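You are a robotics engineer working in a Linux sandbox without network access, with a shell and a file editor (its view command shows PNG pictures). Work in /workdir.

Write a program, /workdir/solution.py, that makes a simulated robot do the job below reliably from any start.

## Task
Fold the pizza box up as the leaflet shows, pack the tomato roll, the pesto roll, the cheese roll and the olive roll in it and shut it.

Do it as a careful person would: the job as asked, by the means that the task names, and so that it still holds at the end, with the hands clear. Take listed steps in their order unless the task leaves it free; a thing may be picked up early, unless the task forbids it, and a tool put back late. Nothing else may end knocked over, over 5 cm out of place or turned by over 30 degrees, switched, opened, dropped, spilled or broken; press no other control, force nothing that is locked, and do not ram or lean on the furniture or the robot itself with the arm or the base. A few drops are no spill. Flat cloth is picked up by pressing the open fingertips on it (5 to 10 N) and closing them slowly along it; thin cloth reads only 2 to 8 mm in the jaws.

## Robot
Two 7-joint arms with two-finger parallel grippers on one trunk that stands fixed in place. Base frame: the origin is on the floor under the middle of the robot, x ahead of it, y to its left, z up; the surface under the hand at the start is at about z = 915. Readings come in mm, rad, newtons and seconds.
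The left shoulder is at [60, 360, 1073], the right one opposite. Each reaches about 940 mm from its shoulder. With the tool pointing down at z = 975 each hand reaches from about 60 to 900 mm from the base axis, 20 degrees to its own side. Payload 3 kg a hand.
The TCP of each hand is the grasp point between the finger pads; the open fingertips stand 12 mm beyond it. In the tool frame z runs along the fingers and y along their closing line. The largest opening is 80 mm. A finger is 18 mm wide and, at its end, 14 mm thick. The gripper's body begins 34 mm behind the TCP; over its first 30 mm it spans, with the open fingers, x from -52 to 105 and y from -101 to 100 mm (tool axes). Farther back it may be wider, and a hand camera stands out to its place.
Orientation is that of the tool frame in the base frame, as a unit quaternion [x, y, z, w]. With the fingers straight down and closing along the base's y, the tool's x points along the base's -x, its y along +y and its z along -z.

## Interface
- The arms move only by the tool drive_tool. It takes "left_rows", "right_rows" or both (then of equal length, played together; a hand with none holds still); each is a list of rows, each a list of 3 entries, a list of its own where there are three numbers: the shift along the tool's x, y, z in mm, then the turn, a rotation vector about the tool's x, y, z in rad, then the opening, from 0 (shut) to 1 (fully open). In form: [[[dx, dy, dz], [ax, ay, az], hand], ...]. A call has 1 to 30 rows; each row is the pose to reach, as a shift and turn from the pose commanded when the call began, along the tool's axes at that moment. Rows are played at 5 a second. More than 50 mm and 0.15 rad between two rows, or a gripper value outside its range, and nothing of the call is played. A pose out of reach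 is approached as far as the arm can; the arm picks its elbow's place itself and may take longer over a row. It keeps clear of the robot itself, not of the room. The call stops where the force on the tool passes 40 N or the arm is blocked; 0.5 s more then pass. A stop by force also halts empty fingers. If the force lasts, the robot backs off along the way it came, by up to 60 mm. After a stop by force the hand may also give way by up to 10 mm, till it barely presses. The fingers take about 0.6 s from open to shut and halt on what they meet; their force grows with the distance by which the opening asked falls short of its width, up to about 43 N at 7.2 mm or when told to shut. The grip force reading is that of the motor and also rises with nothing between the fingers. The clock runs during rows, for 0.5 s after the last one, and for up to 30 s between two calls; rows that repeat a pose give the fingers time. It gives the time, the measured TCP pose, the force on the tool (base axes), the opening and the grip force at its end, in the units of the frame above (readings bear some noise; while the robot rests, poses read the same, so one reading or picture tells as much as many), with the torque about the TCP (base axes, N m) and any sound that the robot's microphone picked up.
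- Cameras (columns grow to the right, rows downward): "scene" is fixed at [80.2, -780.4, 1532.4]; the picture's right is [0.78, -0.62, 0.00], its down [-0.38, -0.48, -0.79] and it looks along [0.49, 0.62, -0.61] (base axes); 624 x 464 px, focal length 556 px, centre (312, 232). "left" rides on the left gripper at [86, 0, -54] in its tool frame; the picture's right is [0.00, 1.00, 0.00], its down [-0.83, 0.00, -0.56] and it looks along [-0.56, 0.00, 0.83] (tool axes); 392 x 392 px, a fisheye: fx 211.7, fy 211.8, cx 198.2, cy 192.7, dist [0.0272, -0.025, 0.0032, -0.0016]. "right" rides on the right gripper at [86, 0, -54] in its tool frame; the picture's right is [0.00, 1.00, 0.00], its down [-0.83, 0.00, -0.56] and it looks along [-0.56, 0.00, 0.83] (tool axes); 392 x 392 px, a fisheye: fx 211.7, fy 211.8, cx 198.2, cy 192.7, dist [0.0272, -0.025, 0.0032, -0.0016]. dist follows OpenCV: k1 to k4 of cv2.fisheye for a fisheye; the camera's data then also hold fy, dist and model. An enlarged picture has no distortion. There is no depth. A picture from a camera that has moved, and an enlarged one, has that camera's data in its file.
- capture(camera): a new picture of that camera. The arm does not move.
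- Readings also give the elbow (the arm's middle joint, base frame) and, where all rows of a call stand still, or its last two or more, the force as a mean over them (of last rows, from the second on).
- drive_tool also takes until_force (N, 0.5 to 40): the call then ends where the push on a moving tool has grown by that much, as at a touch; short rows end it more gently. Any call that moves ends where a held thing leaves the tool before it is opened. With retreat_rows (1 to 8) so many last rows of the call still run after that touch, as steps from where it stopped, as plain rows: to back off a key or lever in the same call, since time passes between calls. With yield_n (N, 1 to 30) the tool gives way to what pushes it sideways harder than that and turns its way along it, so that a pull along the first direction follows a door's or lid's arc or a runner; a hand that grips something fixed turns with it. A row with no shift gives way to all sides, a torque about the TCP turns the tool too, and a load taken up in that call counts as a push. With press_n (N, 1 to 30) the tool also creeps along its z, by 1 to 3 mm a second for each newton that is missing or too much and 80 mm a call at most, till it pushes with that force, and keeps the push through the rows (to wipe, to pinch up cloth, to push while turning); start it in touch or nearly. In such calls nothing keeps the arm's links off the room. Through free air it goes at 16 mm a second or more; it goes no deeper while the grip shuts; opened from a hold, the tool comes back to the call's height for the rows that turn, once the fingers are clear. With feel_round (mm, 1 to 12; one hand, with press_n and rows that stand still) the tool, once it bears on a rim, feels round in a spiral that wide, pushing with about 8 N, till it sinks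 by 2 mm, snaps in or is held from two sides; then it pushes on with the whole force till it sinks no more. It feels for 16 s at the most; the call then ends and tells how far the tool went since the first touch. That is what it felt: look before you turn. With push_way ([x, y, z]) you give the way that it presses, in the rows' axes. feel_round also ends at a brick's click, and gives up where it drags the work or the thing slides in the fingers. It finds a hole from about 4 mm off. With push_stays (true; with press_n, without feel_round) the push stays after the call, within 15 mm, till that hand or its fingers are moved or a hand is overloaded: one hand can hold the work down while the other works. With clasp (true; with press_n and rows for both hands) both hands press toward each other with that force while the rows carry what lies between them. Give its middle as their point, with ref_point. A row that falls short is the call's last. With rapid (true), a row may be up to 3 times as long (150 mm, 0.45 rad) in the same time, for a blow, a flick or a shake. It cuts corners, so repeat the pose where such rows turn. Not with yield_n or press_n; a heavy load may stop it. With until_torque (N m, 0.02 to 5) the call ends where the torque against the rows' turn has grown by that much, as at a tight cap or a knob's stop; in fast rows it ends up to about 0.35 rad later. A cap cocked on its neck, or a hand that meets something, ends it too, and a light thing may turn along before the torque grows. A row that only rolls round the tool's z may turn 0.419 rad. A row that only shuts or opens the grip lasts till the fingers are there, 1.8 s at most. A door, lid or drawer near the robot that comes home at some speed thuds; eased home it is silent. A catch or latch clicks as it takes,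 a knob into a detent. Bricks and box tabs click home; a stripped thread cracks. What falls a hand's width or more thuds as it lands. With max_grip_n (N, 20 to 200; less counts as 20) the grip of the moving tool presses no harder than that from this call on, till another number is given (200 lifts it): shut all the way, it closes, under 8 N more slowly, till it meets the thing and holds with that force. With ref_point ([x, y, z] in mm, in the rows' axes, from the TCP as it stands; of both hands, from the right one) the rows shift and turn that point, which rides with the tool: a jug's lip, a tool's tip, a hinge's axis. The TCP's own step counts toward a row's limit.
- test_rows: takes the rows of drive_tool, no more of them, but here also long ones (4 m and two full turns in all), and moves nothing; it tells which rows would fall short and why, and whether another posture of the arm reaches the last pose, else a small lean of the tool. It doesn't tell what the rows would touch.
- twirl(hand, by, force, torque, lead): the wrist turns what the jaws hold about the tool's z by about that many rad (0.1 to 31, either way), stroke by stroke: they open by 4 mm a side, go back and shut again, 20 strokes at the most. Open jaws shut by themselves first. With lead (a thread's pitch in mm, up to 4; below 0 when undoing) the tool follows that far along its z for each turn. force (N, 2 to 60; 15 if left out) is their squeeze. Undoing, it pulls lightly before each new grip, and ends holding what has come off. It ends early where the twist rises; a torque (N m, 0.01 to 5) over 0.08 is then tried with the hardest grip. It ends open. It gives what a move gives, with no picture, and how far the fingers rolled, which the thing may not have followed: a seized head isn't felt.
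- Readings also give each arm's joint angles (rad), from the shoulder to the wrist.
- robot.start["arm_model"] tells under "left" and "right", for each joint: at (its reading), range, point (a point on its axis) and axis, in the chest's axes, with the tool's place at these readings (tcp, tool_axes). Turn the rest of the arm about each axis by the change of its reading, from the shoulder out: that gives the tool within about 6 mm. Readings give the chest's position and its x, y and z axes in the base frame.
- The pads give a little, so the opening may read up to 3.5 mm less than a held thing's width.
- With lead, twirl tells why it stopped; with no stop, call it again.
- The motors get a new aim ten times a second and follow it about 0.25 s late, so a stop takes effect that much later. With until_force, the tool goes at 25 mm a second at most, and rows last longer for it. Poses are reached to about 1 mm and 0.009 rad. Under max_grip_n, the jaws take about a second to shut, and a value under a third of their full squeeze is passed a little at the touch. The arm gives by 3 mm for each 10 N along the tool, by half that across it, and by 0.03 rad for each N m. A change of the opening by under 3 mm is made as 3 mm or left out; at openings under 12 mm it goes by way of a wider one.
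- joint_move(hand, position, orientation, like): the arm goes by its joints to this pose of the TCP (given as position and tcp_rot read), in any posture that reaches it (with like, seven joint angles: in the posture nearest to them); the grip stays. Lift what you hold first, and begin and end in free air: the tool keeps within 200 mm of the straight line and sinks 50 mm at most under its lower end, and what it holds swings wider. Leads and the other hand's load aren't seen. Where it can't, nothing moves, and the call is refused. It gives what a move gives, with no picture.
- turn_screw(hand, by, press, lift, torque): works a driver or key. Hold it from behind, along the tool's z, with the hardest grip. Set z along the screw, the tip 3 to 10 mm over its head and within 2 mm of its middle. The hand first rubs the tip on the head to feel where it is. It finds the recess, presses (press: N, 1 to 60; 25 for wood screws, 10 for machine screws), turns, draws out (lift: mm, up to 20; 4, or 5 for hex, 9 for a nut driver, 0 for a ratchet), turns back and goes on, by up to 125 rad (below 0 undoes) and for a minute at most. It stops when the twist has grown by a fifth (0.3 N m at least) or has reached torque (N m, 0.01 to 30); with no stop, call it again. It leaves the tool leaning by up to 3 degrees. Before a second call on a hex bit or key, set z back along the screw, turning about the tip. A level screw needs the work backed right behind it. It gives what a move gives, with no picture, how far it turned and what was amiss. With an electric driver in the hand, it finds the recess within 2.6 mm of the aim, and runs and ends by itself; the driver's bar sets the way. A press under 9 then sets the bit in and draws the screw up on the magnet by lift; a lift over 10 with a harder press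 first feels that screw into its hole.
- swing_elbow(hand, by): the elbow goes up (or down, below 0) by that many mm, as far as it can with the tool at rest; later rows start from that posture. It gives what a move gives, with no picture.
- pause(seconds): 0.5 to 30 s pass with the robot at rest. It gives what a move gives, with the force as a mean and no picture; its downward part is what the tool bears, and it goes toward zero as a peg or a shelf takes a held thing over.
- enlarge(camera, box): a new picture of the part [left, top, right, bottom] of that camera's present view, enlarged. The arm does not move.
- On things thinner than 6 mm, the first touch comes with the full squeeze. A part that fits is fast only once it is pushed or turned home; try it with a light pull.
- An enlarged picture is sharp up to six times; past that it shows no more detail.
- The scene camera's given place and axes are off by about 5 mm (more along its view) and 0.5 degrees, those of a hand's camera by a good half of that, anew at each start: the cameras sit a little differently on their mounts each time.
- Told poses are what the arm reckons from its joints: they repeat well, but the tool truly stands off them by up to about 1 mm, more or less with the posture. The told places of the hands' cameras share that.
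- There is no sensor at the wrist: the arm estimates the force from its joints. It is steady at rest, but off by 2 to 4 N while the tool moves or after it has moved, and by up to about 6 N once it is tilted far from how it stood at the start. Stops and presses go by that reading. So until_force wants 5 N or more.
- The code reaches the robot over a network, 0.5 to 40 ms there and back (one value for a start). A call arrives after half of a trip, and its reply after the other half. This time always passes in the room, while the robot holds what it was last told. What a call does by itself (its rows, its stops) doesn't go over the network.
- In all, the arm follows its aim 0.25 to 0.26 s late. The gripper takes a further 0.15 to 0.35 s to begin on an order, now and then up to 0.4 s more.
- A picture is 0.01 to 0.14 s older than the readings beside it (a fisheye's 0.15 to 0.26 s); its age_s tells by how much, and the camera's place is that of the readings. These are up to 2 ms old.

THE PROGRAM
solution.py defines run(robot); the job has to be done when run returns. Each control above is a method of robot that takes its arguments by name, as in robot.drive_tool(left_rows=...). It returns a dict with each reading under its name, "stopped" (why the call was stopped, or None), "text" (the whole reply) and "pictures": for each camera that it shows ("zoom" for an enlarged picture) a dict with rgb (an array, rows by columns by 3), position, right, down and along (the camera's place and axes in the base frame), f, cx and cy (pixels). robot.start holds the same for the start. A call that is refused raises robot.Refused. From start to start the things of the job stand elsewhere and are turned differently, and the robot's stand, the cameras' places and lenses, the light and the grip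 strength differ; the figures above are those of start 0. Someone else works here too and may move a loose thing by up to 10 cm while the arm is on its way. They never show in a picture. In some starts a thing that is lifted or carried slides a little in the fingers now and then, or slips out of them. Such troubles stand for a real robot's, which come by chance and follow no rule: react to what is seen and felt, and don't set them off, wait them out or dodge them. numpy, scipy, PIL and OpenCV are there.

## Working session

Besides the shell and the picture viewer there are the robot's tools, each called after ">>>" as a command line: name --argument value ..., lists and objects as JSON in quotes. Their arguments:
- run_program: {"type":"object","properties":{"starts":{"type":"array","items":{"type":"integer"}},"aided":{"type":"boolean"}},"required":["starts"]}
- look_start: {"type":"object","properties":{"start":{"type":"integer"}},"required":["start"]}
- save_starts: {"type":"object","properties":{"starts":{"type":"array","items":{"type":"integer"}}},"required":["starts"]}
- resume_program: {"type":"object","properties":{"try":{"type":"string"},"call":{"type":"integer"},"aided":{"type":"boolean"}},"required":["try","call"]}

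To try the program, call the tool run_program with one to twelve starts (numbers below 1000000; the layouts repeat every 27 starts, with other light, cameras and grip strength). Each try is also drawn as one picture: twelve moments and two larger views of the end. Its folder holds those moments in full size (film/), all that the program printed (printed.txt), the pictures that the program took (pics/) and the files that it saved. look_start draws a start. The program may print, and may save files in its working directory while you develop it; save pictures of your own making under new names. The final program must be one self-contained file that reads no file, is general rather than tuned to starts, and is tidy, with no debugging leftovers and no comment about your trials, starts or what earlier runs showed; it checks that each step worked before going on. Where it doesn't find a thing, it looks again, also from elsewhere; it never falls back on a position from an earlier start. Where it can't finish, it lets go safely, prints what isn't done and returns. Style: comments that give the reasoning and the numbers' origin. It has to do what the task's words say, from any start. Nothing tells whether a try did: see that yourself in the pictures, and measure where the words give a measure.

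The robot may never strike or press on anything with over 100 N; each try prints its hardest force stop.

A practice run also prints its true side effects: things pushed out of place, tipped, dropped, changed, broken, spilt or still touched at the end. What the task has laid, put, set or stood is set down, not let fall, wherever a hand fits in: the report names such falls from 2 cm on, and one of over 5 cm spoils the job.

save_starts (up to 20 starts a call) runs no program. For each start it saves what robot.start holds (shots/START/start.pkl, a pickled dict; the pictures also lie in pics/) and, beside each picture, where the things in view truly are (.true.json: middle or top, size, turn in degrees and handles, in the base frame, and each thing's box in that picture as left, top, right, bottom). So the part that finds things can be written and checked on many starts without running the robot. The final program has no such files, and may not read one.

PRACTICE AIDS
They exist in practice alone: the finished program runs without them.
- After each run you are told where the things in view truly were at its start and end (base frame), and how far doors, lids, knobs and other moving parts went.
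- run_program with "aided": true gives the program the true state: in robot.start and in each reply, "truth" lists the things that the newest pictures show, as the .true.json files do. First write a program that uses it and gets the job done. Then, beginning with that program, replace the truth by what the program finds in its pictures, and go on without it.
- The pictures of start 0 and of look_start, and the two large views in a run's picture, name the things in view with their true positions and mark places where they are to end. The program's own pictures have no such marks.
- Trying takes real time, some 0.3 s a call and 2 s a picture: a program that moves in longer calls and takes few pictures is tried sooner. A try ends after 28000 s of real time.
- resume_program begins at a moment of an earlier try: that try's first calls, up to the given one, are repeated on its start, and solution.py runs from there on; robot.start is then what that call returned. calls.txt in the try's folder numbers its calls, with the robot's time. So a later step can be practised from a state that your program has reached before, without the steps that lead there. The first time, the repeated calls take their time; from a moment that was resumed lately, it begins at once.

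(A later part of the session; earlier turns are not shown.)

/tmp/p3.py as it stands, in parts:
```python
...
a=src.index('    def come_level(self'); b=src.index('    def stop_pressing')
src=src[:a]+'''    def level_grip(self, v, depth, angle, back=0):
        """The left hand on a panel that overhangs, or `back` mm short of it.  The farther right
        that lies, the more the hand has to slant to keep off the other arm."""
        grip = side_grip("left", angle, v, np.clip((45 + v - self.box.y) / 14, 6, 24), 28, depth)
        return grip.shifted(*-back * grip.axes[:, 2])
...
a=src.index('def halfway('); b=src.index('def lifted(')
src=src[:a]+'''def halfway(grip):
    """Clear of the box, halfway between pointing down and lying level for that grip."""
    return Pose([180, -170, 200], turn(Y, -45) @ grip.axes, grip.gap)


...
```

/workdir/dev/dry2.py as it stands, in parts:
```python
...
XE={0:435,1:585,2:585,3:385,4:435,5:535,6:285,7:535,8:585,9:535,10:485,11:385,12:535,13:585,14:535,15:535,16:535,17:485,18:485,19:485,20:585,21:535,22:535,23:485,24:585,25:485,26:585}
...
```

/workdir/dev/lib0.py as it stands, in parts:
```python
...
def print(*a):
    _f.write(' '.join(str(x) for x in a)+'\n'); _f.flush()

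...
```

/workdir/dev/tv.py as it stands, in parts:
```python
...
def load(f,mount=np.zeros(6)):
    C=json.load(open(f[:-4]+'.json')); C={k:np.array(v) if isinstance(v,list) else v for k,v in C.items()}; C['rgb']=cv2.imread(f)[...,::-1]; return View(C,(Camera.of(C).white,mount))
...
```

```bash
cd /workdir; cp -r src bak/src_098; python3 dev/sum.py '098_*' | cut -c1-200; python3 dev/sum.py '09[58]_*' all | tail -n +25 | cut -c1-140
```

```text
098_start104861 share (0.51, 'near front ear', '121') err 0 F (25, 'seat_tabs') jm 0 swing 5 seat 6 tuck 5
098_start109751 share (0.64, ' near back ear', '185') err 0 F (25, 'seat_tabs') jm 0 swing 5 seat 6 tuck 5
098_start123891 share (0.63, 't the box down', '271') err 0 F (27, 'seat_tabs') jm 0 swing 7 seat 6 tuck 5
098_start152346 share (0.65, ' near back ear', '202') err 0 F (25, 'seat_tabs') jm 0 swing 5 seat 6 tuck 5
098_start160775 share (0.6, ' near back ear', '195') err 0 F (25, 'fold_on_lid') jm 0 swing 5 seat 6 tuck 5
098_start219342 share (0.6, 'ld in the flap', '246') err 0 F (25, 'seat_tabs') jm 0 swing 5 seat 6 tuck 5
098_start395302 share (0.64, ' near back ear', '202') err 0 F (27, 'fold_on_lid') jm 0 swing 5 seat 6 tuck 5
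098_start426130 share (0.59, 'ld in the flap', '254') err 0 F (24, 'seat_tabs') jm 0 swing 5 seat 6 tuck 5
098_start740219 share (0.67, 'he cheese roll', '331') err 0 F (25, 'seat_tabs') jm 0 swing 5 seat 6 tuck 5
098_start751456 share (0.48, 'ld in the flap', '261') err 0 F (26, 'seat_tabs') jm 0 swing 20 seat 6 tuck 5
098_start767596 share (0.67, ' near back ear', '194') err 0 F (27, 'fold_on_lid') jm 0 swing 5 seat 6 tuck 5
098_start975339 share (0.61, 'ld in the flap', '265') err 0 F (27, 'seat_tabs') jm 0 swing 5 seat 6 tuck 5
('start the far side', 'side-') est 6.0 8.0 true err
('foldp the far side', 'side-') est 81.0 83.0 true err
('folde far back ear', 'ear-+') est 56.0 64.0 true err
('fold far front ear', 'side+') est 56.0 66.0 true err
('fold far front ear', 'ear--') est 62.0 72.0 true err
('fold near back ear', 'ear++') est 66.0 72.0 true err
('foldnear front ear', 'side+') est 57.0 61.0 true err
('foldnear front ear', 'ear+-') est 70.0 76.0 true err
('starthe front wall', 'front') est 25.0 28.0 true err
('rollront wall over', 'front') est 86.0 93.0 true err
('squa near back ear', 'ear++') est 80.0 84.0 true err
('squae far back ear', 'ear-+') est 78.0 88.0 true err
('rais the back wall', 'back') est 31.0 32.0 true err
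('foldn the far wing', 'back') est 0.0 5.0 true err
('foldn the far wing', 'wing-') est 86.0 90.0 true err
('fold the near wing', 'back') est -1.0 2.0 true err
('fold the near wing', 'wing+') est 88.0 94.0 true err
('foldld in the flap', 'back') est -2.0 2.0 true err
('foldld in the flap', 'flap') est 56.0 63.0 true err
('raisraise the lid', 'back') est 33.0 36.0 true err
('shutshut the lid', 'back') est 32.0 91.0 true err
('shutshut the lid', 'lid') est 85.0 91.0 true err
```

```bash
cd /workdir && cat src/b_vision.py
```

```text
# -------------------------------------------------------------------------------- vision
# Hue is (log G/R, log B/G), counted from that of the gripper's white body, which is in every
# hand picture.  It hardly changes with the light: card reads (-0.3, -0.52) and the wooden counter
# (-0.5, -1.05).  Only in deep shade, where card is lit by other card, its hue is deeper.

CARD_HUE, SHADE_HUE, HUE_SPREAD = (-0.30, -0.52), (-0.10, -0.18), (0.14, 0.16)
MOUNT_ERROR = np.array([3, 3, 5, 0.3, 0.3, 0.3])    # mm and degrees, from the task


class Camera(NamedTuple):
    white: np.ndarray    # the colour that it gives the gripper's body in the start's free light
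    mount: np.ndarray    # shift and turn by which it sits off its told place, in its own axes

    @classmethod
    def of(cls, picture):
        return cls(np.median(picture["rgb"][365:385, 170:230].reshape(-1, 3), axis=0), np.zeros(6))


class View:
    """A picture of a hand camera."""

    def __init__(self, picture, camera):
        self.lens, (self.white, self.mount) = picture, camera
        self.rgb = picture["rgb"].astype(np.float32)
        self.told_axes = np.column_stack([picture[k] for k in ("right", "down", "along")])

    def place(self, mount=None):
        mount = self.mount if mount is None else mount
        return (self.lens["position"] + self.told_axes @ mount[:3],
                self.told_axes @ turn(mount[3:], 1))

    def project(self, points, mount=None):
        position, axes = self.place(mount)
        seen = (points - position) @ axes
        off_axis = np.minimum(np.arctan2(np.hypot(seen[..., 0], seen[..., 1]), seen[..., 2]), 1.6)
        radius = off_axis * np.polyval([*self.lens["dist"][::-1], 1], off_axis ** 2)
        return (unit(seen[..., :2]) * radius[..., None] * [self.lens["f"], self.lens["fy"]]
                + [self.lens["cx"], self.lens["cy"]])

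    def shows(self, pixels):
        """Whether pixels are inside the lens's circle, and above or between the open fingers."""
        x, y = pixels[..., 0], pixels[..., 1]
        inside = np.hypot(x - self.lens["cx"], y - self.lens["cy"]) < 212
        lowest = np.where(np.abs(x - self.lens["cx"]) < 48, 280, 243)
        return inside & (x > 6) & (x < 385) & (y > 6) & (y < lowest)

    def colour(self, pixels):
        grid = pixels.reshape(len(pixels), -1, 2).astype(np.float32)
        return cv2.remap(self.rgb, grid, None, cv2.INTER_LINEAR).reshape(*pixels.shape[:-1], 3)

    def hue(self, rgb):
        return np.diff(np.log(rgb + 2) - np.log(self.white + 2), axis=-1)

    def cardness(self, rgb):
        shade = np.interp(rgb[..., :1] / self.white[0], [0.2, 0.35], [1, 0])
        off = (self.hue(rgb) - CARD_HUE - shade * SHADE_HUE) / HUE_SPREAD
        return np.exp(-0.5 * (off ** 2).sum(-1))

    @cached_property
    def evidence(self):
        """For each pixel, 1 for card, -1 for anything else and 0 where it is hidden."""
        pixels = np.stack(np.meshgrid(*map(np.arange, self.rgb.shape[1::-1])), -1)
        card = self.cardness(cv2.blur(self.rgb, (3, 3)))
        return np.minimum(card / 0.35 - 1, 1) * self.shows(pixels)

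    def cover(self, frame, angles):
        """How many more pixels of card than of anything else the box would cover."""
        shape = self.project(frame.to_room(rim_points(angles)[0]))
        return (self.evidence * shadow_of(shape, self.evidence.shape)).sum()

    def from_above(self, frame, us, vs, z):
        """The level plane at height z, resampled on a grid: colours, and where it is seen."""
        grid = np.stack([*np.meshgrid(us, vs, indexing="ij"), np.full((len(us), len(vs)), z)], -1)
        pixels = self.project(frame.to_room(grid))
        return self.colour(pixels), self.shows(pixels)


def shadow_of(pixels, shape):
    """Mask of what the box covers, from its rim points' pixels."""
    mask = np.zeros(shape, np.uint8)
    ends = np.cumsum([len(rim[0]) for rim in RIMS.values()])[:-1]
    for outline in np.split(np.round(pixels * 8).astype(np.int32), ends):
        cv2.fillPoly(mask, [outline], 1, shift=3)
    return mask


class Contour:
    """The box's outer contour as a view should show it, matched to the edges it does show."""

    def __init__(self, view, frame, angles, search):
        points, along, normal = rim_points(angles)
        pixels = view.project(frame.to_room(points))
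        tangent = unit(view.project(frame.to_room(points + along)) - pixels)
        out = tangent[:, ::-1] * [1, -1]
        mask = shadow_of(pixels, view.rgb.shape[:2])

        def covered(where):
            x, y = np.clip(np.round(where).astype(int), 0, len(mask) - 1).T
            return mask[y, x].astype(int)

        outward = covered(pixels - 3 * out) - covered(pixels + 3 * out)
        self.index = np.flatnonzero((outward != 0) & view.shows(pixels))
        self.view, self.out = view, (out * outward[:, None])[self.index]
        # Of the card's two faces, the one that stands farther out makes the contour.
        bulge = (view.project(frame.to_room(points + normal)) - pixels)[self.index]
        self.face = MID * np.sign((bulge * self.out).sum(1))[:, None]
        self.edge = self.pixels(frame, points, normal)
        self.clear = np.zeros(len(self.index), bool)
        if len(self.index):
            self.match(tangent[self.index], search)

    def pixels(self, frame, points, normal, mount=None):
        on_face = points[self.index] + self.face * normal[self.index]
        return self.view.project(frame.to_room(on_face), mount)

    def match(self, tangent, search):
        """Across the contour, take the steepest change that has card inside and none outside."""
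        steps = np.arange(-search - 3, search + 3.1, 0.5)
        lines = self.edge[:, None] + steps[:, None] * self.out[:, None]
        rgb = np.mean([self.view.colour(lines + k * tangent[:, None]) for k in span(-2, 2, 1)], 0)
        card = self.view.cardness((rgb[:, :-2] + rgb[:, 1:-1] + rgb[:, 2:]) / 3)
        contrast = np.clip(card[:, :-10] - card[:, 10:], 0, 1)
        slope = np.linalg.norm(np.sqrt(rgb[:, 7:-5]) - np.sqrt(rgb[:, 5:-7]), axis=-1)
        score = contrast * slope
        best = np.clip(score.argmax(1), 1, score.shape[1] - 2)
        rows = np.arange(len(best))[:, None]
        near = best[:, None] + [-1, 0, 1]
        weight = score[rows, near] ** 2 + 1e-9
        self.edge = self.edge + self.out * ((steps[6:-6][near] * weight).sum(1)
                                            / weight.sum(1))[:, None]
        self.clear = contrast[rows[:, 0], best] > 0.3

    def misses(self, frame, points, normal, mount=None):
        """Pixels by which the model stands off the clear edges."""
        off = self.pixels(frame, points, normal, mount) - self.edge
        return (off * self.out).sum(1)[self.clear]


class Fit(NamedTuple):
    frame: Frame
    angles: dict
    mount: np.ndarray
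    share: float    # how much of the expected contour was found in its place
    doubt: float    # mm by which the base's corners might be off, for a pixel of noise


def fit_box(views, frame, angles, free=(), calibrate=False, searches=(12, 6, 3, 3)):
    """Fit the box's place to its contour in some views of one camera; with it the angles of
    the `free` creases, and the camera's mount if the views allow to `calibrate`.  Edges are
    sought so many pixels either side of the contour, round by round."""
    def unpack(p):
        bent = {**angles, **dict(zip(free, p[3:]))}
        return Frame(*p[:3]), bent, p[-6:] if calibrate else views[0].mount

    def misses(p, contours):
        place, bent, mount = unpack(p)
        points, _, normal = rim_points(bent)
        return np.concatenate([c.misses(place, points, normal, mount) for c in contours])

    def cost(p, contours):
        return np.r_[misses(p, contours), (p - start) / leeway]

    # The leeway only keeps what the views don't show from drifting.
    start = np.r_[frame, [angles.get(name, 0) for name in free], np.zeros(6 * calibrate)]
    leeway = np.r_[20, 20, 10, np.full(len(free), 4), MOUNT_ERROR[:6 * calibrate]]
    p = start
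    for search in searches:
        place, bent, mount = unpack(p)
        contours = [Contour(View(v.lens, (v.white, mount)), place, bent, search) for v in views]
        result = least_squares(cost, p, args=(contours,), loss="cauchy", f_scale=search / 4,
                               bounds=(start - 5 * leeway, start + 5 * leeway),
                               x_scale=leeway, max_nfev=8)
        p = result.x
    found = np.sum(np.abs(misses(p, contours)) < 1.5)
    spread = np.diag(np.linalg.inv(result.jac.T @ result.jac + np.diag(leeway ** -2.0)))
    doubt = np.sqrt(spread[:3] @ [1, 1, np.radians(END) ** 2])
    return Fit(*unpack(p), found / max(1, sum(len(c.index) for c in contours)), doubt)


def match_box(view, frame, angles, unsure):
    """The best fit from a guess.  A wide search for edges makes up for a poor guess, but can be
    led off by shadows, so a narrow one is tried too.  The `unsure` creases are tried as expected,
    at the angles that `unsure` gives for a failed fold, and as gauged.  Till the camera is
    calibrated, its mount is fitted as well."""
    def fitted(frame, shape):
        return max((fit_box([view], frame, shape, unsure, not view.mount.any(), searches)
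                    for searches in ((4, 3, 3), (12, 6, 3, 3))), key=lambda fit: fit.share)

    def merit(fit):    # two angles may put a panel's edge on one line; its ends then differ
        gain = view.cover(fit.frame, fit.angles) - view.cover(expected.frame, expected.angles)
        return fit.share + 0.1 * np.tanh(gain / 250)

    expected = fitted(frame, angles)
    if not unsure:
        return expected
    fit = max(expected, fitted(frame, {**angles, **unsure}), key=merit)
    gauged = dict(fit.angles)
    for name in [*unsure] * min(2, len(unsure)):    # one panel may hide another
        gauged[name] = gauge_crease(view, fit.frame, gauged, name)
    return max(fit, fitted(fit.frame, gauged), key=merit)


def search_box(view, frame, angles, reach, yaws):
    """Coarse place of the box within `reach` of a guess: where its shape, laid on the counter
    as this view would see it, has card just inside its border and none just outside."""
    cell, half = 4.0, 400
    grid = np.arange(-half - reach, half + reach + 1, cell)
    rgb, seen = view.from_above(frame, grid, grid, 2 * MID)
    card = cv2.medianBlur(view.cardness(rgb).astype(np.float32), 3)
    evidence = ((card - 0.4) * seen).astype(np.float32)
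    eye = frame.from_room(view.place()[0])
    best = (-np.inf, frame)
    for yaw in yaws:
        points = rim_points(angles)[0] @ turn(Z, yaw).T
        flat = eye + (points - eye) * ((eye[2] - 2 * MID) / np.maximum(eye[2] - points[:, 2:], 20))
        size = int(2 * half / cell) + 1
        mask = shadow_of((flat[:, 1::-1] + half) / cell, (size, size)).astype(np.float32)
        score = cv2.matchTemplate(evidence, mask - cv2.blur(mask, (11, 11)), cv2.TM_CCORR)
        _, peak, _, (column, row) = cv2.minMaxLoc(score)
        if peak > best[0]:
            best = (peak, frame.moved(row * cell - reach, column * cell - reach, yaw))
    return best[1]


def gauge_crease(view, frame, angles, name):
    """The angle of one crease at which the box's shape covers the most card and the least else.
    Of angles that do about equally well, as when the panel stands in front of other card, it is
    the one nearest to that expected."""
    candidates = span(0, 117, 3)
    scores = np.array([view.cover(frame, {**angles, name: angle}) for angle in candidates])
    return min(candidates[scores > scores.max() - 40], key=lambda a: abs(a - angles[name]))


def gauge_flutes(view, frame, angles, name):
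    """An ear or an upright wing is seen edge on.  What shows its angle is the line along which
    the flutes in its cut upper edge come and go, every 6 mm.  The roots keep a single step in
    brightness from counting much, and the offset does the same for the grain in deep shade."""
    u, vs = (132.5, name[2] * span(94, 121, 1)) if name[0] == "ear" else (120.5, span(195, 285, 1))
    edge = np.array([[name[1] * u, v, MID] for v in vs])

    def ripple(angle):
        axes, shift = folded({**angles, name: angle})[name]
        rgb = view.colour(view.project(frame.to_room(edge @ axes.T + shift)))
        line = np.log(rgb.sum(1) + 100)
        swings = np.sqrt(np.abs(line[6:] + line[:-6] - 2 * line[3:-3]))
        return swings.mean() * view.cardness(rgb.mean(0)) ** 0.125

    return max(span(-8, 104, 2), key=ripple)
```

```bash
cd /workdir && grep -n "swing" runs/098_start751456/calls.txt | tr '\n' ';' | cut -c1-700; echo; awk '{print}' runs/098_start751456/joints.txt | sed 's/\[ */[/g; s/  */ /g' | awk 'NR%9==0' | cut -c1-170 | tail -32
```

```text
49:49 76.2 s swing_elbow;51:51 79.5 s swing_elbow;62:62 104.9 s swing_elbow;91:91 169.2 s swing_elbow;93:93 171.9 s swing_elbow;108:108 203.0 s swing_elbow;144:144 268.2 s swing_elbow;166:166 309.9 s swing_elbow;192:192 352.8 s swing_elbow;272:272 534.2 s swing_elbow;276:276 539.1 s swing_elbow;298:298 571.6 s swing_elbow;302:302 576.8 s swing_elbow;324:324 608.9 s swing_elbow;328:328 613.8 s swing_elbow;350:350 644.1 s swing_elbow;354:354 649.2 s swing_elbow;376:376 680.3 s swing_elbow;380:380 685.5 s swing_elbow;405:405 747.0 s swing_elbow;

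50 come_level:1105 L q [-0.8 -0.7 2. 2.5 -1.7 0.9 1.5] el [-61 141 1283] R q [0.2 -0. 0.1 2. 0. 1.2 0.3] el [127 -339 1392]
61 stop_pressing:1127 L q [-1.3 -0.3 2.3 2.5 -2. 0.9 1.3] el [79 190 1351] R q [0.2 0.1 0.1 1.9 -0. 1.1 -1.3] el [159 -333 1383]
75 set_near_side:1220 L q [-1.3 -0.2 2.1 2.4 -0.2 0.2 -0.6] el [103 242 1374] R q [0.1 0. -0. 2. -0. 1.1 0. ] el [155 -357 1385]
88 let_go:1088 L q [-1.1 -0.1 1.9 2.5 -0.5 0.3 -0.3] el [101 269 1384] R q [0.3 0.1 0. 1.9 -0. 1.1 -0.1] el [170 -319 1378]
101 push_ear:1239 L q [-1.5 -0.3 2.4 2.7 -2.3 1.3 1.6] el [99 200 1355] R q [0.3 0.3 0.4 1.8 -0.1 1.1 -1.8] el [216 -285 1350]
113 hold_near_side:1146 L q [-1.5 -0.1 2.3 2.4 0.4 0.3 -1.1] el [116 270 1382] R q [0.2 -0.2 0.1 2.2 0. 1.1 0.2] el [84 -352 1399]
124 look:936 L q [-1.6 -0.2 2.4 2.3 0.5 0.4 -1.3] el [125 252 1374] R q [0.2 -0. 0. 2.1 0. 1.1 0.2] el [126 -346 1393]
135 look:936 L q [-1.8 -0.4 2.2 1.7 0.3 1.2 -0.2] el [164 215 1347] R q [0.7 -0.1 -0.2 2.6 0.8 0.4 -1.9] el [110 -342 1395]
148 hold_near_side:1144 L q [-2.2 0.4 2.4 2.1 -0.3 1.3 -0.7] el [68 453 1386] R q [0.5 0. 0.3 2.2 -0.3 0.9 -0.6] el [131 -299 1386]
157 let_go:1089 L q [-2.2 0.4 2.4 2.1 -0.3 1.3 -0.7] el [69 453 1386] R q [0.5 0. 0.2 2.2 -0.3 0.9 -0.6] el [134 -298 1385]
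168 raise_front_wall:1305 L q [-1.9 -0.2 2.4 2.1 0.1 1. 0.4] el [148 275 1376] R q [0.6 -0.1 -0.2 2.6 0.8 0.4 -1.9] el [109 -341 1395]
177 roll_over:1336 L q [-1.9 -0.4 2.5 1.9 0.3 0.9 0.4] el [165 200 1338] R q [0.6 -0. -0.2 2.5 0.7 0.6 -1.7] el [124 -337 1392]
186 seat_tabs:1357 L q [-1.9 -0.4 2.4 2. 0.4 0.8 0.3] el [166 193 1333] R q [0.6 -0. -0.2 2.5 0.7 0.6 -1.7] el [123 -337 1393]
197 grasp:1074 L q [-1.9 -0.4 2.4 2. 0.3 0.9 0.4] el [165 199 1337] R q [0.5 -0.2 -0.2 2.5 0.6 0.7 -1.6] el [86 -366 1398]
208 pinch_back_ear:1375 L q [-1.9 -0.4 2.4 2. 0.3 0.9 0.4] el [162 215 1347] R q [0.3 0.4 -0. 1.9 0.2 0.9 -1.8] el [243 -311 1339]
218 raise_back_wall:1397 L q [-1.8 -0.4 2.4 2. 0.3 0.9 0.4] el [158 209 1346] R q [0.2 -0. -0.2 2.3 -0. 0.9 0.1] el [138 -359 1390]
228 fold_on_lid:1422 L q [-1.8 -0.4 2.4 2. 0.3 0.9 0.4] el [159 209 1345] R q [0.3 0.3 -0.2 2.1 0.1 0.8 1.6] el [229 -329 1351]
238 fold_on_lid:1416 L q [-1.9 -0.3 2.4 2.1 0.5 0.8 0.2] el [160 228 1354] R q [-0.1 -0.2 0.3 2.8 -0.1 0.2 1.8] el [81 -340 1398]
247 look:936 L q [-1.8 -0.4 2.4 2. 0.3 0.9 0.4] el [158 210 1346] R q [-0. -0.1 0.2 2. 0. 1.2 -0.2] el [121 -346 1394]
257 fold_on_lid:1428 L q [-1.8 -0.4 2.4 2. 0.3 0.9 0.4] el [159 211 1346] R q [0.1 0.1 0. 2.3 -0.3 0.8 0.4] el [175 -351 1378]
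267 look:936 L q [-1.8 -0.4 2.3 2. 0.4 0.9 0.3] el [153 202 1343] R q [-0. -0.2 0.2 2. 0.1 1.4 0.2] el [68 -340 1399]
281 pick_roll:1517 L q [-2.3 -0.2 2.3 1.8 0.1 1.1 -0. ] el [179 314 1374] R q [-0.2 -0.3 -0.1 2.1 -0. 1.4 -0.7] el [30 -360 1398]
294 carry_roll:1554 L q [-1.9 -0.8 2.4 1.4 0.6 1.1 1.2] el [200 123 1249] R q [-0.2 -0.3 -0.1 2.1 -0. 1.4 -0.7] el [30 -360 1398]
307 pick_roll:1517 L q [-2.2 0.1 2.3 2.1 -0.1 1.2 0.1] el [123 376 1393] R q [-0.1 -0.3 -0.1 2.1 -0. 1.4 -0.7] el [30 -361 1398]
320 carry_roll:1554 L q [-1.8 -0.6 2.4 1.7 0.5 1. -0.3] el [163 145 1296] R q [-0.1 -0.3 -0.1 2.1 -0. 1.4 -0.7] el [30 -361 1398]
333 pick_roll:1517 L q [-2.2 -0.2 2.4 1.8 0.2 1.1 0.1] el [182 293 1369] R q [-0.1 -0.3 -0.1 2.1 -0. 1.4 -0.7] el [30 -363 1398]
346 carry_roll:1554 L q [-1.9 -0.7 2.4 1.7 0.5 1. -0.5] el [196 153 1286] R q [-0.1 -0.3 -0.1 2.1 -0. 1.4 -0.7] el [30 -363 1398]
359 pick_roll:1517 L q [-2.1 0. 2.4 2. -0. 1.2 0.3] el [132 352 1391] R q [-0.1 -0.3 -0.1 2.1 -0. 1.4 -0.7] el [30 -364 1398]
372 carry_roll:1554 L q [-1.8 -0.5 2.4 1.9 0.4 0.9 1.2] el [155 170 1321] R q [-0.1 -0.3 -0.1 2.1 -0. 1.4 -0.7] el [30 -364 1398]
385 shut:1631 L q [-2.2 -0.4 2.4 2.1 1.6 1.2 0.8] el [202 243 1343] R q [0.1 0.1 -0.3 2.2 0.6 1. -2.1] el [164 -374 1382]
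394 tuck_flap:1600 L q [-2. -0.2 2.3 2.1 1.3 1. 1. ] el [171 273 1368] R q [0.3 0.1 0. 2.2 0.8 0.8 -0.2] el [176 -321 1376]
404 rest:929 L q [-2.3 0.5 2.3 2.1 -0.4 1.4 -0.4] el [43 476 1378] R q [0.4 -0.1 0.1 1.9 0. 1.3 0.5] el [110 -330 1394]
```

```bash
cd /workdir && grep -E " rest:| come_level" runs/098_start751456/joints.txt | sed 's/\[ */[/g; s/  */ /g' | cut -c1-90 | head -20; grep -n "^==" runs/098_start751456/log.txt | head -14; grep -E "^(10[5-9]|14[2-6]|16[4-7]) " runs/098_start751456/joints.txt | sed 's/\[ */[/g; s/  */ /g' | cut -c1-90; python3 - <<'E'
import pickle
s=pickle.load(open('/workdir/shots/0/start.pkl','rb'))
print([np.round(j['range'],2).tolist() for j in s['arm_model']['left']['joints']] if 0 else {k:(v if k!='joints' else [j['range'] for j in v]) for k,v in s['arm_model']['left'].items()} if isinstance(s['arm_model']['left'],dict) else s['arm_model']['left'])
E
```

```text
45 rest:929 L q [-0.1 -0.4 -0. 2.2 0. 1.4 -0.6] el [9 355 1396] R q [-0. 0. -0.1 1.9 0. 1.
48 come_level:1105 L q [0.2 -0.8 0.6 2.8 -0.2 0.4 -0.7] el [-126 361 1341] R q [0.2 -0. 0.
50 come_level:1105 L q [-0.8 -0.7 2. 2.5 -1.7 0.9 1.5] el [-61 141 1283] R q [0.2 -0. 0.1 
90 come_level:1105 L q [-1.6 0.9 2.6 2.8 -1.3 1.1 0.1] el [108 569 1320] R q [0.3 0.1 0. 1
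92 come_level:1105 L q [-1.4 -0.2 2.4 2.8 -2.2 1.4 1.5] el [87 222 1368] R q [0.3 0.1 0. 1
107 rest:929 L q [-1.8 1.1 2.2 2.2 -0.8 1.8 0.1] el [56 621 1269] R q [0.2 0.1 0.1 1.9 -0.
143 rest:929 L q [-2. 0.6 2.2 2.1 -0.5 1.5 -0.2] el [55 526 1354] R q [0.7 -0.1 -0.2 2.6 0
165 rest:929 L q [-2.2 0.5 2.3 2.1 -0.4 1.4 -0.4] el [47 483 1375] R q [0.6 -0.1 -0.2 2.6 
191 rest:929 L q [-2.2 0.5 2.3 2.1 -0.4 1.4 -0.3] el [45 485 1374] R q [0.6 -0.1 -0.2 2.5 
271 rest:929 L q [-2. 0.7 2.2 2.1 -0.5 1.5 -0.3] el [51 530 1352] R q [-0. -0.2 0.2 2. 0.1
275 rest:929 L q [-2.5 0.4 2.5 2.1 -0.3 1.4 -0.5] el [35 444 1388] R q [0.1 0.2 0.4 1.7 -0
277 rest:929 L q [-2.7 0.4 2.6 2.1 -0.2 1.4 -0.5] el [35 422 1393] R q [-0.2 -0.3 -0.1 2.1
280 rest:929 L q [-2.2 -0.1 2.3 1.9 0.1 1.2 0.1] el [154 332 1384] R q [-0.2 -0.3 -0.1 2.1
297 rest:929 L q [-2. 0.7 2.2 2.1 -0.6 1.5 -0.2] el [48 541 1345] R q [-0.2 -0.3 -0.1 2.1 
301 rest:929 L q [-2.6 0.4 2.5 2.1 -0.2 1.4 -0.5] el [37 431 1391] R q [0.1 0.2 0.4 1.7 -0
303 rest:929 L q [-2.8 0.3 2.7 2.1 -0.1 1.4 -0.6] el [38 405 1396] R q [-0.1 -0.3 -0.1 2.1
306 rest:929 L q [-2.2 -0.1 2.4 1.9 0. 1.2 0.1] el [155 333 1384] R q [-0.1 -0.3 -0.1 2.1 
323 rest:929 L q [-2.1 0.6 2.2 2.1 -0.5 1.5 -0.3] el [44 521 1357] R q [-0.1 -0.3 -0.1 2.1
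327 rest:929 L q [-2.7 0.4 2.6 2.1 -0.2 1.4 -0.6] el [37 417 1394] R q [0.1 0.2 0.4 1.7 -0
329 rest:929 L q [-2.7 0.4 2.6 2.1 -0.2 1.4 -0.6] el [37 417 1394] R q [-0.1 -0.3 -0.1 2.1
1:== find the blank call 0 t 0
12:== draw the blank to the counter's edge call 9 t 13
42:== measure the free counter call 38 t 57
50:== start the far side call 44 t 66
68:== fold up the far side call 64 t 108
76:== fold up the near side call 71 t 130
82:== fold in the far back ear call 77 t 145
89:== fold in the far front ear call 84 t 160
110:== fold in the near back ear call 106 t 198
129:== fold in the near front ear call 125 t 232
146:== start the front wall call 142 t 263
168:== roll the front wall over call 164 t 305
195:== square the near back ear call 190 t 348
213:== square the far back ear call 207 t 381
105 look:936 L q [-1.5 1. 2.6 2.8 -1.3 1.2 0.1] el [123 574 1312] R q [0.2 0.1 0.1 1.9 -0.
107 rest:929 L q [-1.8 1.1 2.2 2.2 -0.8 1.8 0.1] el [56 621 1269] R q [0.2 0.1 0.1 1.9 -0.
109 look:936 L q [-2.9 0.5 2.8 2.2 -0.2 1.4 -0.5] el [-16 411 1386] R q [0.2 -0.2 0.1 2.2 
143 rest:929 L q [-2. 0.6 2.2 2.1 -0.5 1.5 -0.2] el [55 526 1354] R q [0.7 -0.1 -0.2 2.6 0
145 start_front_wall:1291 L q [-2.2 0.4 2.4 2.1 -0.3 1.3 -0.7] el [68 453 1386] R q [0.7 -
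146 let_go:1088 L q [-2.2 0.4 2.4 2.1 -0.3 1.3 -0.7] el [69 453 1386] R q [0.7 -0.1 -0.2 2
165 rest:929 L q [-2.2 0.5 2.3 2.1 -0.4 1.4 -0.4] el [47 483 1375] R q [0.6 -0.1 -0.2 2.6 
167 raise_front_wall:1304 L q [-2. -0.1 2.4 2.2 0.1 0.8 0.3] el [156 289 1377] R q [0.6 -0
{'at': [0.08849, -0.05864, 0.06632, 1.65981, 0.00367, 1.53903, 0.15568], 'range': [[-2.86234, 2.86234], [-1.72788, 1.72788], [-2.86234, 2.86234], [0.10472, 3.03687], [-2.86234, 2.86234], [-0.57596, 3.12414], [-3.64774, 2.07694]], 'point': [[60.0, 360.0, 0.0], [60.0, 360.0, 0.0], [41.6, 361.6, 315.5], [122.9, 348.9, 320.3], [504.6, 289.1, 391.0], [504.6, 289.1, 391.0], [591.7, 275.5, 284.2]], 'axis': [[0.0, 0.0, -1.0], [0.0885, 0.9961, 0.0], [0.0583, -0.0052, -0.9983], [0.1542, 0.988, 0.0039], [-0.9876, 0.1541, 0.0305], [0.1541, 0.9881, 0.0002], [-0.0013, 0.0, 1.0]], 'slides': [False, False, False, False, False, False, False], 'tcp': [591.8, 275.5, 184.2], 'tool_axes': [[-1.0, -0.001, -0.0013], [-0.001, 1.0, 0.0], [0.0013, 0.0, -1.0]]}
```

```bash
cd /workdir && cat dev/dry2.py; sed -n 1,200p dev/fake.py | cut -c1-220
```

```text
# dry2.py [all] START[,dy] ... : kinematic dry run of the real program (vision stubbed)
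import sys,os,json,traceback; sys.path.insert(0,'/workdir/dev'); from fake import *
XE={0:435,1:585,2:585,3:385,4:435,5:535,6:285,7:535,8:585,9:535,10:485,11:385,12:535,13:585,14:535,15:535,16:535,17:485,18:485,19:485,20:585,21:535,22:535,23:485,24:585,25:485,26:585}
src=''.join(open(f'/workdir/src/{f}.py').read().rstrip('\n')+'\n\n\n' for f in('a_model','b_vision','c_things','d_arms','e_poses','f_job'))
every='all' in sys.argv; LIM=float(os.environ.get('G',20))
for a in [a for a in sys.argv[1:] if a!='all']:
    n=int(a.split(',')[0]); dy=int(a.split(',')[1]) if ',' in a else 0; T={}
    for c in('scene','left','right'):
        for t in json.load(open(f'/workdir/shots/{n}/pics/000_{c}.true.json'))['things']: T[t['name']]=t
    b=T['pizza box']; B=(b['centre'][0],b['centre'][1]+dy,b['yaw']); rolls=np.array([T[k+' roll']['centre'][:2] for k in('tomato','pesto','cheese','olive')])+[0,dy]; xe=XE[n]
    G={}; exec(src,G); f=Fake(n,B,xe); J=G['Job']; Fr=G['Frame']; tinedge=rolls[:,1].min()-60; print('start',a,B,xe)
    def survey(s): s.box=Fr(*B); s.counter=Fr(xe,B[1],180); [s.locate('right',*v) for v in[(70,30,280,-10),(0,170,280,80),(90,130,280,0)]]
    J.survey=survey
    def fit(s,*a,**k): s.unsure={}; return True
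    J.fit=fit; G['View']=lambda *a: None
    J.calibrate=lambda s,h,vs: [s.locate(h,*v) for v in vs]
    G['free_run']=lambda v,c,st,w: c.from_room([xe,tinedge if w<0 else tinedge-640,915])[1]
    def bte(s):
        s.locate(*G['OVER_BLANK'])
        if abs(s.overhang()-10)>1: s.drag_blank(30,0); s.box=Fr(xe+76.5,B[1],180); s.locate(*G['OVER_BLANK'])
    J.bring_to_edge=bte
    def grasp(s,h,p,t): s.move(**{h:[p.opened(0)]},hold=3); s.arms.clicks+=2
    J.grasp=grasp; J.seat_tabs=lambda s: s.move(left=[G['front_grip'](0,4),G['front_grip'](32,80)]); G['Arms'].width=lambda s,h: min(80,s.aim[h].gap if hasattr(s,'aim') else 80); G['Arms'].holds=lambda s,h: True
    R=[np.r_[p,915] for p in rolls]
    G['find_rolls']=lambda v,fr,ar,reach: [G['Roll'](fr.from_room(p)[:2],np.array(h)) for p,h in zip(R,G['FILLINGS'].values()) if np.abs(fr.from_room(p)[:2]-ar).max()<reach]
    cr=J.carry_roll
    def carry(s,h,src_,tg):
        cr(s,h,src_,tg); i=np.argmin([np.linalg.norm(s.box.from_room(p)[:2]-src_.tip[:2]) for p in R]); R[i]=s.box.to_room(tg.tip*[1,1,0])
        st=[round(G['stretch'](h,s.box,p)) for p in(src_,tg)]
        if h=='right' or max(st)>700: print('   roll',i,h,tg.tip[:2],st)
    J.carry_roll=carry
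    dt=f.drive_tool
    def dt2(**k):
        r=dt(**k); g,err,lim,low=f.res; st=[x for x in traceback.extract_stack() if x.name not in('move','look','locate','dt2','rest','stands')][-1]
        ss={h:G['stretch'](h,Fr(0,0,0),job.arms.pose(h,Fr(0,0,0))) for h in('left','right')}
        if every or g[0]<LIM or max(err.values())>1 or min(low.values())<5 or min(ss.values())<222: print('  ',cur[:22],st.name,f.rep,f'stretch {min(ss.values()):.0f}' if min(ss.values())<222 else '',where(f,job.box) if os.environ.get('W') else '')
        return r
    f.drive_tool=dt2; sl=J.slide; moves=[]
    def sl2(s,*a,**k):
        b=s.box; sl(s,*a,**k)
        if b is not s.box: moves.append(f'{cur.split()[-2][:4]}{cur.split()[-1][:4]}:{s.box.x-xe:.0f},{s.box.y:.0f}')
    J.slide=sl2; job=J(f)
    for cur,act,chk in job.steps():
        act(); job.level=None
        assert not chk or chk(),cur
    print('   t',round(f.t),*moves)
# kinematic stand-in for the robot: reach, joint limits and clearances, no physics
import numpy as np,pickle,sys
from scipy.spatial.transform import Rotation as Rot
DH=[(0,.333,0),(0,0,-90),(0,.316,90),(.0825,0,90),(-.0825,.384,-90),(0,0,90),(.088,0,90)]
LO=np.array([-2.862,-1.728,-2.862,-3.037,-2.862,.017,-2.862]); HI=np.array([2.862,1.728,2.862,-.105,2.862,3.717,2.862])
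SP={1:[(0,-.08,0,.055),(0,-.03,0,.06),(0,0,-.12,.06),(0,0,-.17,.06),(0,0,-.25,.07)],2:[(0,0,.03,.055),(0,0,.08,.055),(0,-.12,0,.055),(0,-.17,0,.055)],
3:[(0,0,-.06,.05),(0,0,-.1,.06),(.08,.06,0,.052),(.08,.02,0,.052)],4:[(0,0,.02,.052),(0,0,.06,.052),(-.08,.095,0,.055),(-.08,.06,0,.052)],
5:[(0,.03,0,.05),(0,.082,0,.05),(0,0,-.22,.055),(0,.03,-.17,.055),(0,.05,-.12,.048),(0,.06,-.06,.048)],
6:[(0,0,0,.05),(.04,.015,0,.05),(.085,.035,0,.05),(.085,-.02,0,.05)],7:[(0,0,.07,.046),(.02,.04,.08,.025),(.04,.02,.08,.025),(.04,.06,.085,.02),(.06,.04,.085,.02)]}
HS=[(0,y,z,r) for y in(-78,-45,-15,15,45,78) for z,r in((-57,24),(-80,26))]+[(86,0,-60,20),(60,0,-70,16),(0,0,0,14),(0,0,-20,20)]
def Tm(a,d,al,q):
    ca,sa=np.cos(np.radians(al)),np.sin(np.radians(al)); c,s=np.cos(q),np.sin(q)
    return np.array([[c,-s,0,a*1000],[s*ca,c*ca,-sa,-sa*d*1000],[s*sa,c*sa,ca,ca*d*1000],[0,0,0,1]])
class Arm:
    def __init__(s,h,j):
        s.h=h; s.g=1 if h=='right' else -1; s.B=np.eye(4); s.B[:3,3]=[60,-360*s.g,740]
        s.q=np.array([s.g*j[0],j[1],s.g*j[2],-j[3],s.g*j[4],np.pi-j[5],s.g*(j[6]+np.pi/4)])
        s.E=np.eye(4); s.E[2,3]=207; s.E[:3,:3]=Rot.from_rotvec([0,0,np.pi-s.g*np.pi/4]).as_matrix()
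    def fk(s,q):
        T=s.B; L=[]
        for (a,d,al),x in zip(DH,q): T=T@Tm(a,d,al,x); L.append(T)
        return L,T@s.E
    def ik(s,p,R):
        q=s.q.copy()
        for i in range(60):
            L,T=s.fk(q); e=np.r_[(p-T[:3,3])/300,Rot.from_matrix(R@T[:3,:3].T).as_rotvec()]
            if i>4 and np.linalg.norm(e)<3e-4: break
            O=np.array([l[:3,3] for l in L]); Z=np.array([l[:3,2] for l in L])
            J=np.r_[np.cross(Z,T[:3,3]-O).T/300,Z.T]
            x=(2*q-LO-HI)/(HI-LO)
            if q[3]>-.48 and (np.linalg.pinv(J)@e)[3]>0: J[:,3]=0
            W=np.diag(np.where(abs(x)>.985,.02,1)); Ji=W@J.T@np.linalg.inv(J@W@J.T+(2e-4+.05*(e@e)*(i>8))*np.eye(6))
            dq=Ji@e
            if i<5:
                y=np.cross([0,0,1.],O[4]-O[1]); y/=np.linalg.norm(y); g=np.r_[np.cross(Z[:3],O[3]-O[:3])@y/300,0,0,0,0]
                n=-.25*x**15-.6*g*((O[3]-O[1])@y/300); n[2]-=.1*q[2]
                dq=dq+(np.eye(7)-Ji@J)@n
            dq*=min(1,.2/max(1e-9,abs(dq).max())); q=np.clip(q+dq,LO,HI); q[3]=min(q[3],-.47)
        L,T=s.fk(q); e=np.linalg.norm(p-T[:3,3])+300*np.linalg.norm(Rot.from_matrix(R@T[:3,:3].T).as_rotvec())
        if e<25: s.q=q
        return e
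    def spheres(s):
        L,T=s.fk(s.q); o=[]
        for k,v in SP.items():
            v=np.array(v)*1000; o.append(np.c_[v[:,:3]@L[k-1][:3,:3].T+L[k-1][:3,3],v[:,3],np.full(len(v),k)])
        v=np.array(HS,float); o.append(np.c_[v[:,:3]@T[:3,:3].T+T[:3,3],v[:,3],np.full(len(v),8)])
        return np.vstack(o)
class Refused(Exception): pass
class Fake:
    fake=True; Refused=Refused
    def __init__(s,start=0,box=None,xe=435,say=True):
        st=pickle.load(open(f'/workdir/shots/{start}/start.pkl','rb')); s.A={h:Arm(h,st[h+'_joint angles']) for h in('left','right')}
        s.w={'left':80,'right':80}; s.t=0; s.box=box; s.xe=xe; s.cmd={h:a.fk(a.q)[1] for h,a in s.A.items()}; s.pics=st['pictures']; s.start=s.reply(); s.rep=''
    def reply(s):
        r={'stopped':None,'text':'','t':round(s.t,1),'pictures':s.pics,'truth':[{'name':'pizza box','centre':[s.box[0],s.box[1],916],'yaw':s.box[2],'tilt':0}]}
        for h,a in s.A.items():
            T=s.cmd[h]; r.update({h+'_position':T[:3,3].tolist(),h+'_tcp_rot':Rot.from_matrix(T[:3,:3]).as_quat().tolist(),h+'_ft_force':[0,0,0],h+'_torque':[0,0,0],h+'_gripper_width':s.w[h],h+'_grip_force':0,h+'_joint a
        return r
    def capture(s,**k): return s.reply()
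    enlarge=pause=swing_elbow=capture
    def gap(s):
        a,b=s.A['left'].spheres(),s.A['right'].spheres(); D=np.linalg.norm(a[:,None,:3]-b[None,:,:3],axis=2)-a[:,None,3]-b[None,:,3]
        i,j=np.unravel_index(D.argmin(),D.shape); return D[i,j],int(a[i,4]),int(b[j,4])
    def drive_tool(s,left_rows=None,right_rows=None,**k):
        rows={h:r for h,r in(('left',left_rows),('right',right_rows)) if r}; c0=dict(s.cmd); g=(999,0,0); err={h:0 for h in rows}; lim={h:(9,0) for h in rows}; low={h:999 for h in rows}
        for i in range(len(next(iter(rows.values())))):
            for h,r in rows.items():
                D=np.eye(4); D[:3,3]=r[i][0]; D[:3,:3]=Rot.from_rotvec(r[i][1]).as_matrix(); T=c0[h]@D
                assert np.linalg.norm(T[:3,3]-s.cmd[h][:3,3])<50.01, 'row too long'
                s.cmd[h]=T; s.w[h]=max(2.6,80*r[i][2]); a=s.A[h]
                err[h]=max(err[h],a.ik(T[:3,3],T[:3,:3])); m=np.minimum(a.q-LO,HI-a.q); m[3]=min(m[3],-.47-a.q[3]); lim[h]=min(lim[h],(m.min(),m.argmin()+1))
                P=a.spheres(); P=P[(P[:,4]>2)&((P[:,4]<8)|(P[:,3]>20))]; dx=np.maximum(0,s.xe-P[:,0]); low[h]=min(low[h],(np.hypot(dx,np.maximum(0,P[:,2]-915))-P[:,3]).min())
            g=min(g,s.gap()); s.t+=.2
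        s.t+=.5; s.res=(g,err,lim,low)
        s.rep=f'gap {g[0]:.0f} L{g[1]}R{g[2]} '+' '.join(f"{h[0]}: "+(f'ERR {err[h]:.0f} ' if err[h]>1 else '')+f'lim {lim[h][0]:.2f} j{lim[h][1]} low {low[h]:.0f}' for h in rows)
        return s.reply()
def where(f,fr):
    a,b=f.A['left'].spheres(),f.A['right'].spheres(); D=np.linalg.norm(a[:,None,:3]-b[None,:,:3],axis=2)-a[:,None,3]-b[None,:,3]
    i,j=np.unravel_index(D.argmin(),D.shape); return f"L{fr.from_room(a[i,:3]).round()} R{fr.from_room(b[j,:3]).round()} qL {f.A['left'].q.round(1)} qR {f.A['right'].q.round(1)}"
```

```bash
cd /workdir && python3 - <<'E'
s=open('dev/dry2.py').read()
s=s.replace("n=int(a.split(',')[0]); dy=int(a.split(',')[1]) if ',' in a else 0; T={}","n,dy,dx=(list(map(int,a.split(',')))+[0,0])[:3]; T={}")
s=s.replace("B=(b['centre'][0],b['centre'][1]+dy,b['yaw'])","B=(b['centre'][0]+dx,b['centre'][1]+dy,b['yaw'])").replace("+[0,dy]; xe=XE[n]","+[dx,dy]; xe=XE[n]+dx")
open('dev/dry2.py','w').write(s)
E
nproc; for a in 6 6,-50 6,50 6,100 6,150 6,150,50 3,150 15,0,-150; do (G=20 python3 dev/dry2.py $a > /tmp/dry_$a.txt 2>&1 &) ; done; sleep 100; for a in 6 6,-50 6,50 6,100 6,150 6,150,50 3,150 15,0,-150; do cat /tmp/dry_$a.txt | cut -c1-170 | awk '{k=$1$2$3$4$5; if(k!=p)print; p=k}' | head -14; done
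```

```text
2
start 6 (534.0, -223.0, 176.0) 285
   t 608 farside:76,-205 fronear:50,-205 backear:240,-205 wallover:210,-205 backear:150,-90 backwall:110,-90 nearwing:250,-90 theflap:90,-90
start 6,-50 (534.0, -273.0, 176.0) 285
   start the far side take_overhang gap 9 L5R2 l: lim 0.80 j4 low 76  
   start the far side grasp gap 9 L5R2 l: lim 0.85 j4 low 76  
   start the far side start_far_side gap 3 L5R2 l: lim 0.79 j4 low 76  
   start the far side stop_pressing gap 2 L5R2 r: lim 0.12 j7 low 51  
   start the far side <module> gap 2 L5R2 r: lim 0.41 j4 low 204  
   fold up the far side slide gap 17 L5R2 l: lim 0.76 j4 low 77  
   fold up the near side fold_near_side gap 17 L5R2 r: lim 0.46 j4 low 205  
   t 609 farside:76,-255 fronear:50,-255 backear:240,-255 wallover:210,-255 backear:160,-133 backwall:120,-133 nearwing:250,-133 theflap:90,-133
start 6,50 (534.0, -173.0, 176.0) 285
   t 610 farside:76,-155 fronear:50,-155 backear:230,-155 wallover:210,-155 backear:100,-5 backwall:90,-5 nearwing:230,-5 theflap:90,-5 boxdown:90,-25
start 6,100 (534.0, -123.0, 176.0) 285
   fold in the far front  grasp gap 215 L5R2 l: lim 0.16 j4 low 57 stretch 221 
   t 604 farside:76,-105 fronear:50,-105 backear:210,-105 wallover:190,-97 backear:90,10 nearwing:220,10 theflap:90,10
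start 6,150 (534.0, -73.0, 176.0) 285
   fold in the far front  come_level gap 200 L8R5 l: ERR 45 lim 0.00 j4 low 113  
   fold in the near front hold_near_side gap 136 L8R7 r: lim 0.04 j4 low 54 stretch 219 
   start the front wall hold_near_side gap 169 L1R8 r: lim 0.15 j4 low 119 stretch 220 
   start the front wall start_front_wall gap 4 L1R5 r: lim 0.65 j4 low 52  
   start the front wall hold_near_side gap 283 L1R5 r: lim 0.03 j4 low 54 stretch 219 
   t 603 farside:76,-55 fronear:50,-55 backear:120,6 wallover:90,31 backear:90,60 nearwing:160,95 theflap:90,95 boxdown:100,75
start 6,150,50 (584.0, -73.0, 176.0) 335
   fold in the far front  come_level gap 180 L8R5 l: ERR 78 lim 0.00 j4 low 113  
   t 600 farside:76,-55 fronear:50,-55 backear:90,-9 backear:90,60 nearwing:110,95 theflap:90,95 boxdown:90,75
start 3,150 (621.0, -68.0, -170.0) 385
   fold in the far front  fold_far_front_ear gap 223 L5R2 r: lim 0.79 j4 low 204 stretch 220 
   t 600 fronear:50,-104 backear:110,-104 wallover:90,-96 backear:90,11 nearwing:120,11 theflap:90,11
start 15,0,-150 (516.0, -5.0, -174.0) 385
   fold in the far front  come_level gap 163 L8R5 l: ERR 69 lim 0.00 j4 low 112  
   t 594 fronear:50,-43 backear:90,-43 backear:90,72
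```

```bash
cd /workdir && for a in 6,150 15,0,-150; do (python3 dev/dry2.py all $a > /tmp/dry_$a.txt 2>&1 &) ; done; sleep 35; for a in 6,150 15,0,-150; do grep -E "far front|start " /tmp/dry_$a.txt | grep -v "start the" | cut -c1-150; done
```

```text
start 6,150 (534.0, -73.0, 176.0) 285
   fold in the far front  slide gap 111 L8R8 l: lim 0.18 j4 low 80  
   fold in the far front  slide gap 102 L8R8 r: lim 0.60 j4 low 204  
   fold in the far front  let_go gap 102 L8R8 l: lim 0.19 j4 low 86  
   fold in the far front  let_go gap 98 L8R8 l: lim 0.18 j4 low 115  
   fold in the far front  come_level gap 117 L8R8 l: lim 0.12 j4 low 174  
   fold in the far front  come_level gap 200 L8R5 l: ERR 45 lim 0.00 j4 low 113  
   fold in the far front  fold_far_front_ear gap 270 L5R2 r: lim 0.60 j4 low 204 stretch 182 
   fold in the far front  fold_far_front_ear gap 240 L8R8 l: lim 0.03 j4 low 57 stretch 182 
   fold in the far front  grasp gap 240 L8R8 l: lim 0.03 j4 low 57 stretch 179 
   fold in the far front  push_ear gap 93 L8R8 r: lim 0.63 j4 low 46 stretch 179 
   fold in the far front  push_ear gap 82 L8R8 r: lim 0.57 j4 low 46 stretch 179 
   fold in the far front  push_ear gap 131 L8R8 r: lim 0.57 j4 low 60 stretch 179 
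   fold in the far front  push_ear gap 123 L8R8 r: lim 0.58 j4 low 56 stretch 179 
   fold in the far front  let_go gap 140 L5R5 l: lim 0.03 j4 low 57 stretch 179 
   fold in the far front  let_go gap 166 L5R5 l: lim 0.03 j4 low 87 stretch 179 
   fold in the far front  fold_far_front_ear gap 118 L8R5 l: ERR 42 lim 0.00 j4 low 132 r: lim 0.60 j4 low 140 stretch 183 
   fold in the far front  <module> gap 187 L8R5 r: lim 0.60 j4 low 204  
start 15,0,-150 (516.0, -5.0, -174.0) 385
   fold in the far front  slide gap 102 L8R8 l: lim 0.24 j4 low 78  
   fold in the far front  slide gap 102 L8R8 r: lim 0.88 j4 low 204  
   fold in the far front  let_go gap 102 L8R8 l: lim 0.28 j4 low 86  
   fold in the far front  let_go gap 98 L8R8 l: lim 0.24 j4 low 115  
   fold in the far front  come_level gap 112 L8R8 l: lim 0.14 j4 low 177  
   fold in the far front  come_level gap 163 L8R5 l: ERR 69 lim 0.00 j4 low 112  
   fold in the far front  fold_far_front_ear gap 276 L8R8 r: lim 0.88 j4 low 204 stretch 171 
   fold in the far front  fold_far_front_ear gap 240 L8R8 l: ERR 6 lim 0.00 j4 low 57 stretch 171 
   fold in the far front  grasp gap 240 L8R8 l: lim 0.06 j4 low 57 stretch 198 
   fold in the far front  push_ear gap 93 L8R8 r: lim 0.91 j4 low 46 stretch 198 
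   fold in the far front  push_ear gap 82 L8R8 r: lim 0.85 j4 low 46 stretch 198 
   fold in the far front  push_ear gap 131 L8R8 r: lim 0.85 j4 low 60 stretch 198 
   fold in the far front  push_ear gap 121 L8R5 r: lim 0.86 j4 low 56 stretch 198 
   fold in the far front  let_go gap 139 L5R5 l: lim 0.06 j4 low 57 stretch 198 
   fold in the far front  let_go gap 163 L5R5 l: ERR 8 lim 0.00 j4 low 87 stretch 198 
   fold in the far front  fold_far_front_ear gap 70 L8R5 l: ERR 73 lim 0.00 j4 low 116 r: lim 0.88 j4 low 140 stretch 170 
   fold in the far front  <module> gap 142 L8R5 r: lim 0.88 j4 low 204  
```

```bash
cd /workdir && python3 - <<'E'
import json,numpy as np,glob
XE={0:435,1:585,2:585,3:385,4:435,5:535,6:285,7:535,8:585,9:535,10:485,11:385,12:535,13:585,14:535,15:535,16:535,17:485,18:485,19:485,20:585,21:535,22:535,23:485,24:585,25:485,26:585}
rows=[]
for n in range(27):
    T={}
    for c in('scene','left','right'):
        for t in json.load(open(f'shots/{n}/pics/000_{c}.true.json'))['things']: T[t['name']]=t
    yt=T['toaster browning dial']['centre'][1]+30 if 'toaster browning dial' in T else T['toaster']['centre'][1] if 'toaster' in T else np.nan
    b=T['pizza box']; t=T['small baking tin']
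    rows.append((XE[n],yt,n,b['centre'][0]-XE[n],b['centre'][1]-yt,b['yaw']%360,t['centre'][0]-XE[n],t['centre'][1]-yt,t['yaw'],b['centre'][0],b['centre'][1],t['centre'][0],t['centre'][1]))
for r in sorted(rows): print(' '.join(f'{x:5.0f}' for x in r))
E
```

```text
Traceback (most recent call last):
  File "<stdin>", line 9, in <module>
KeyError: 'small baking tin'
```

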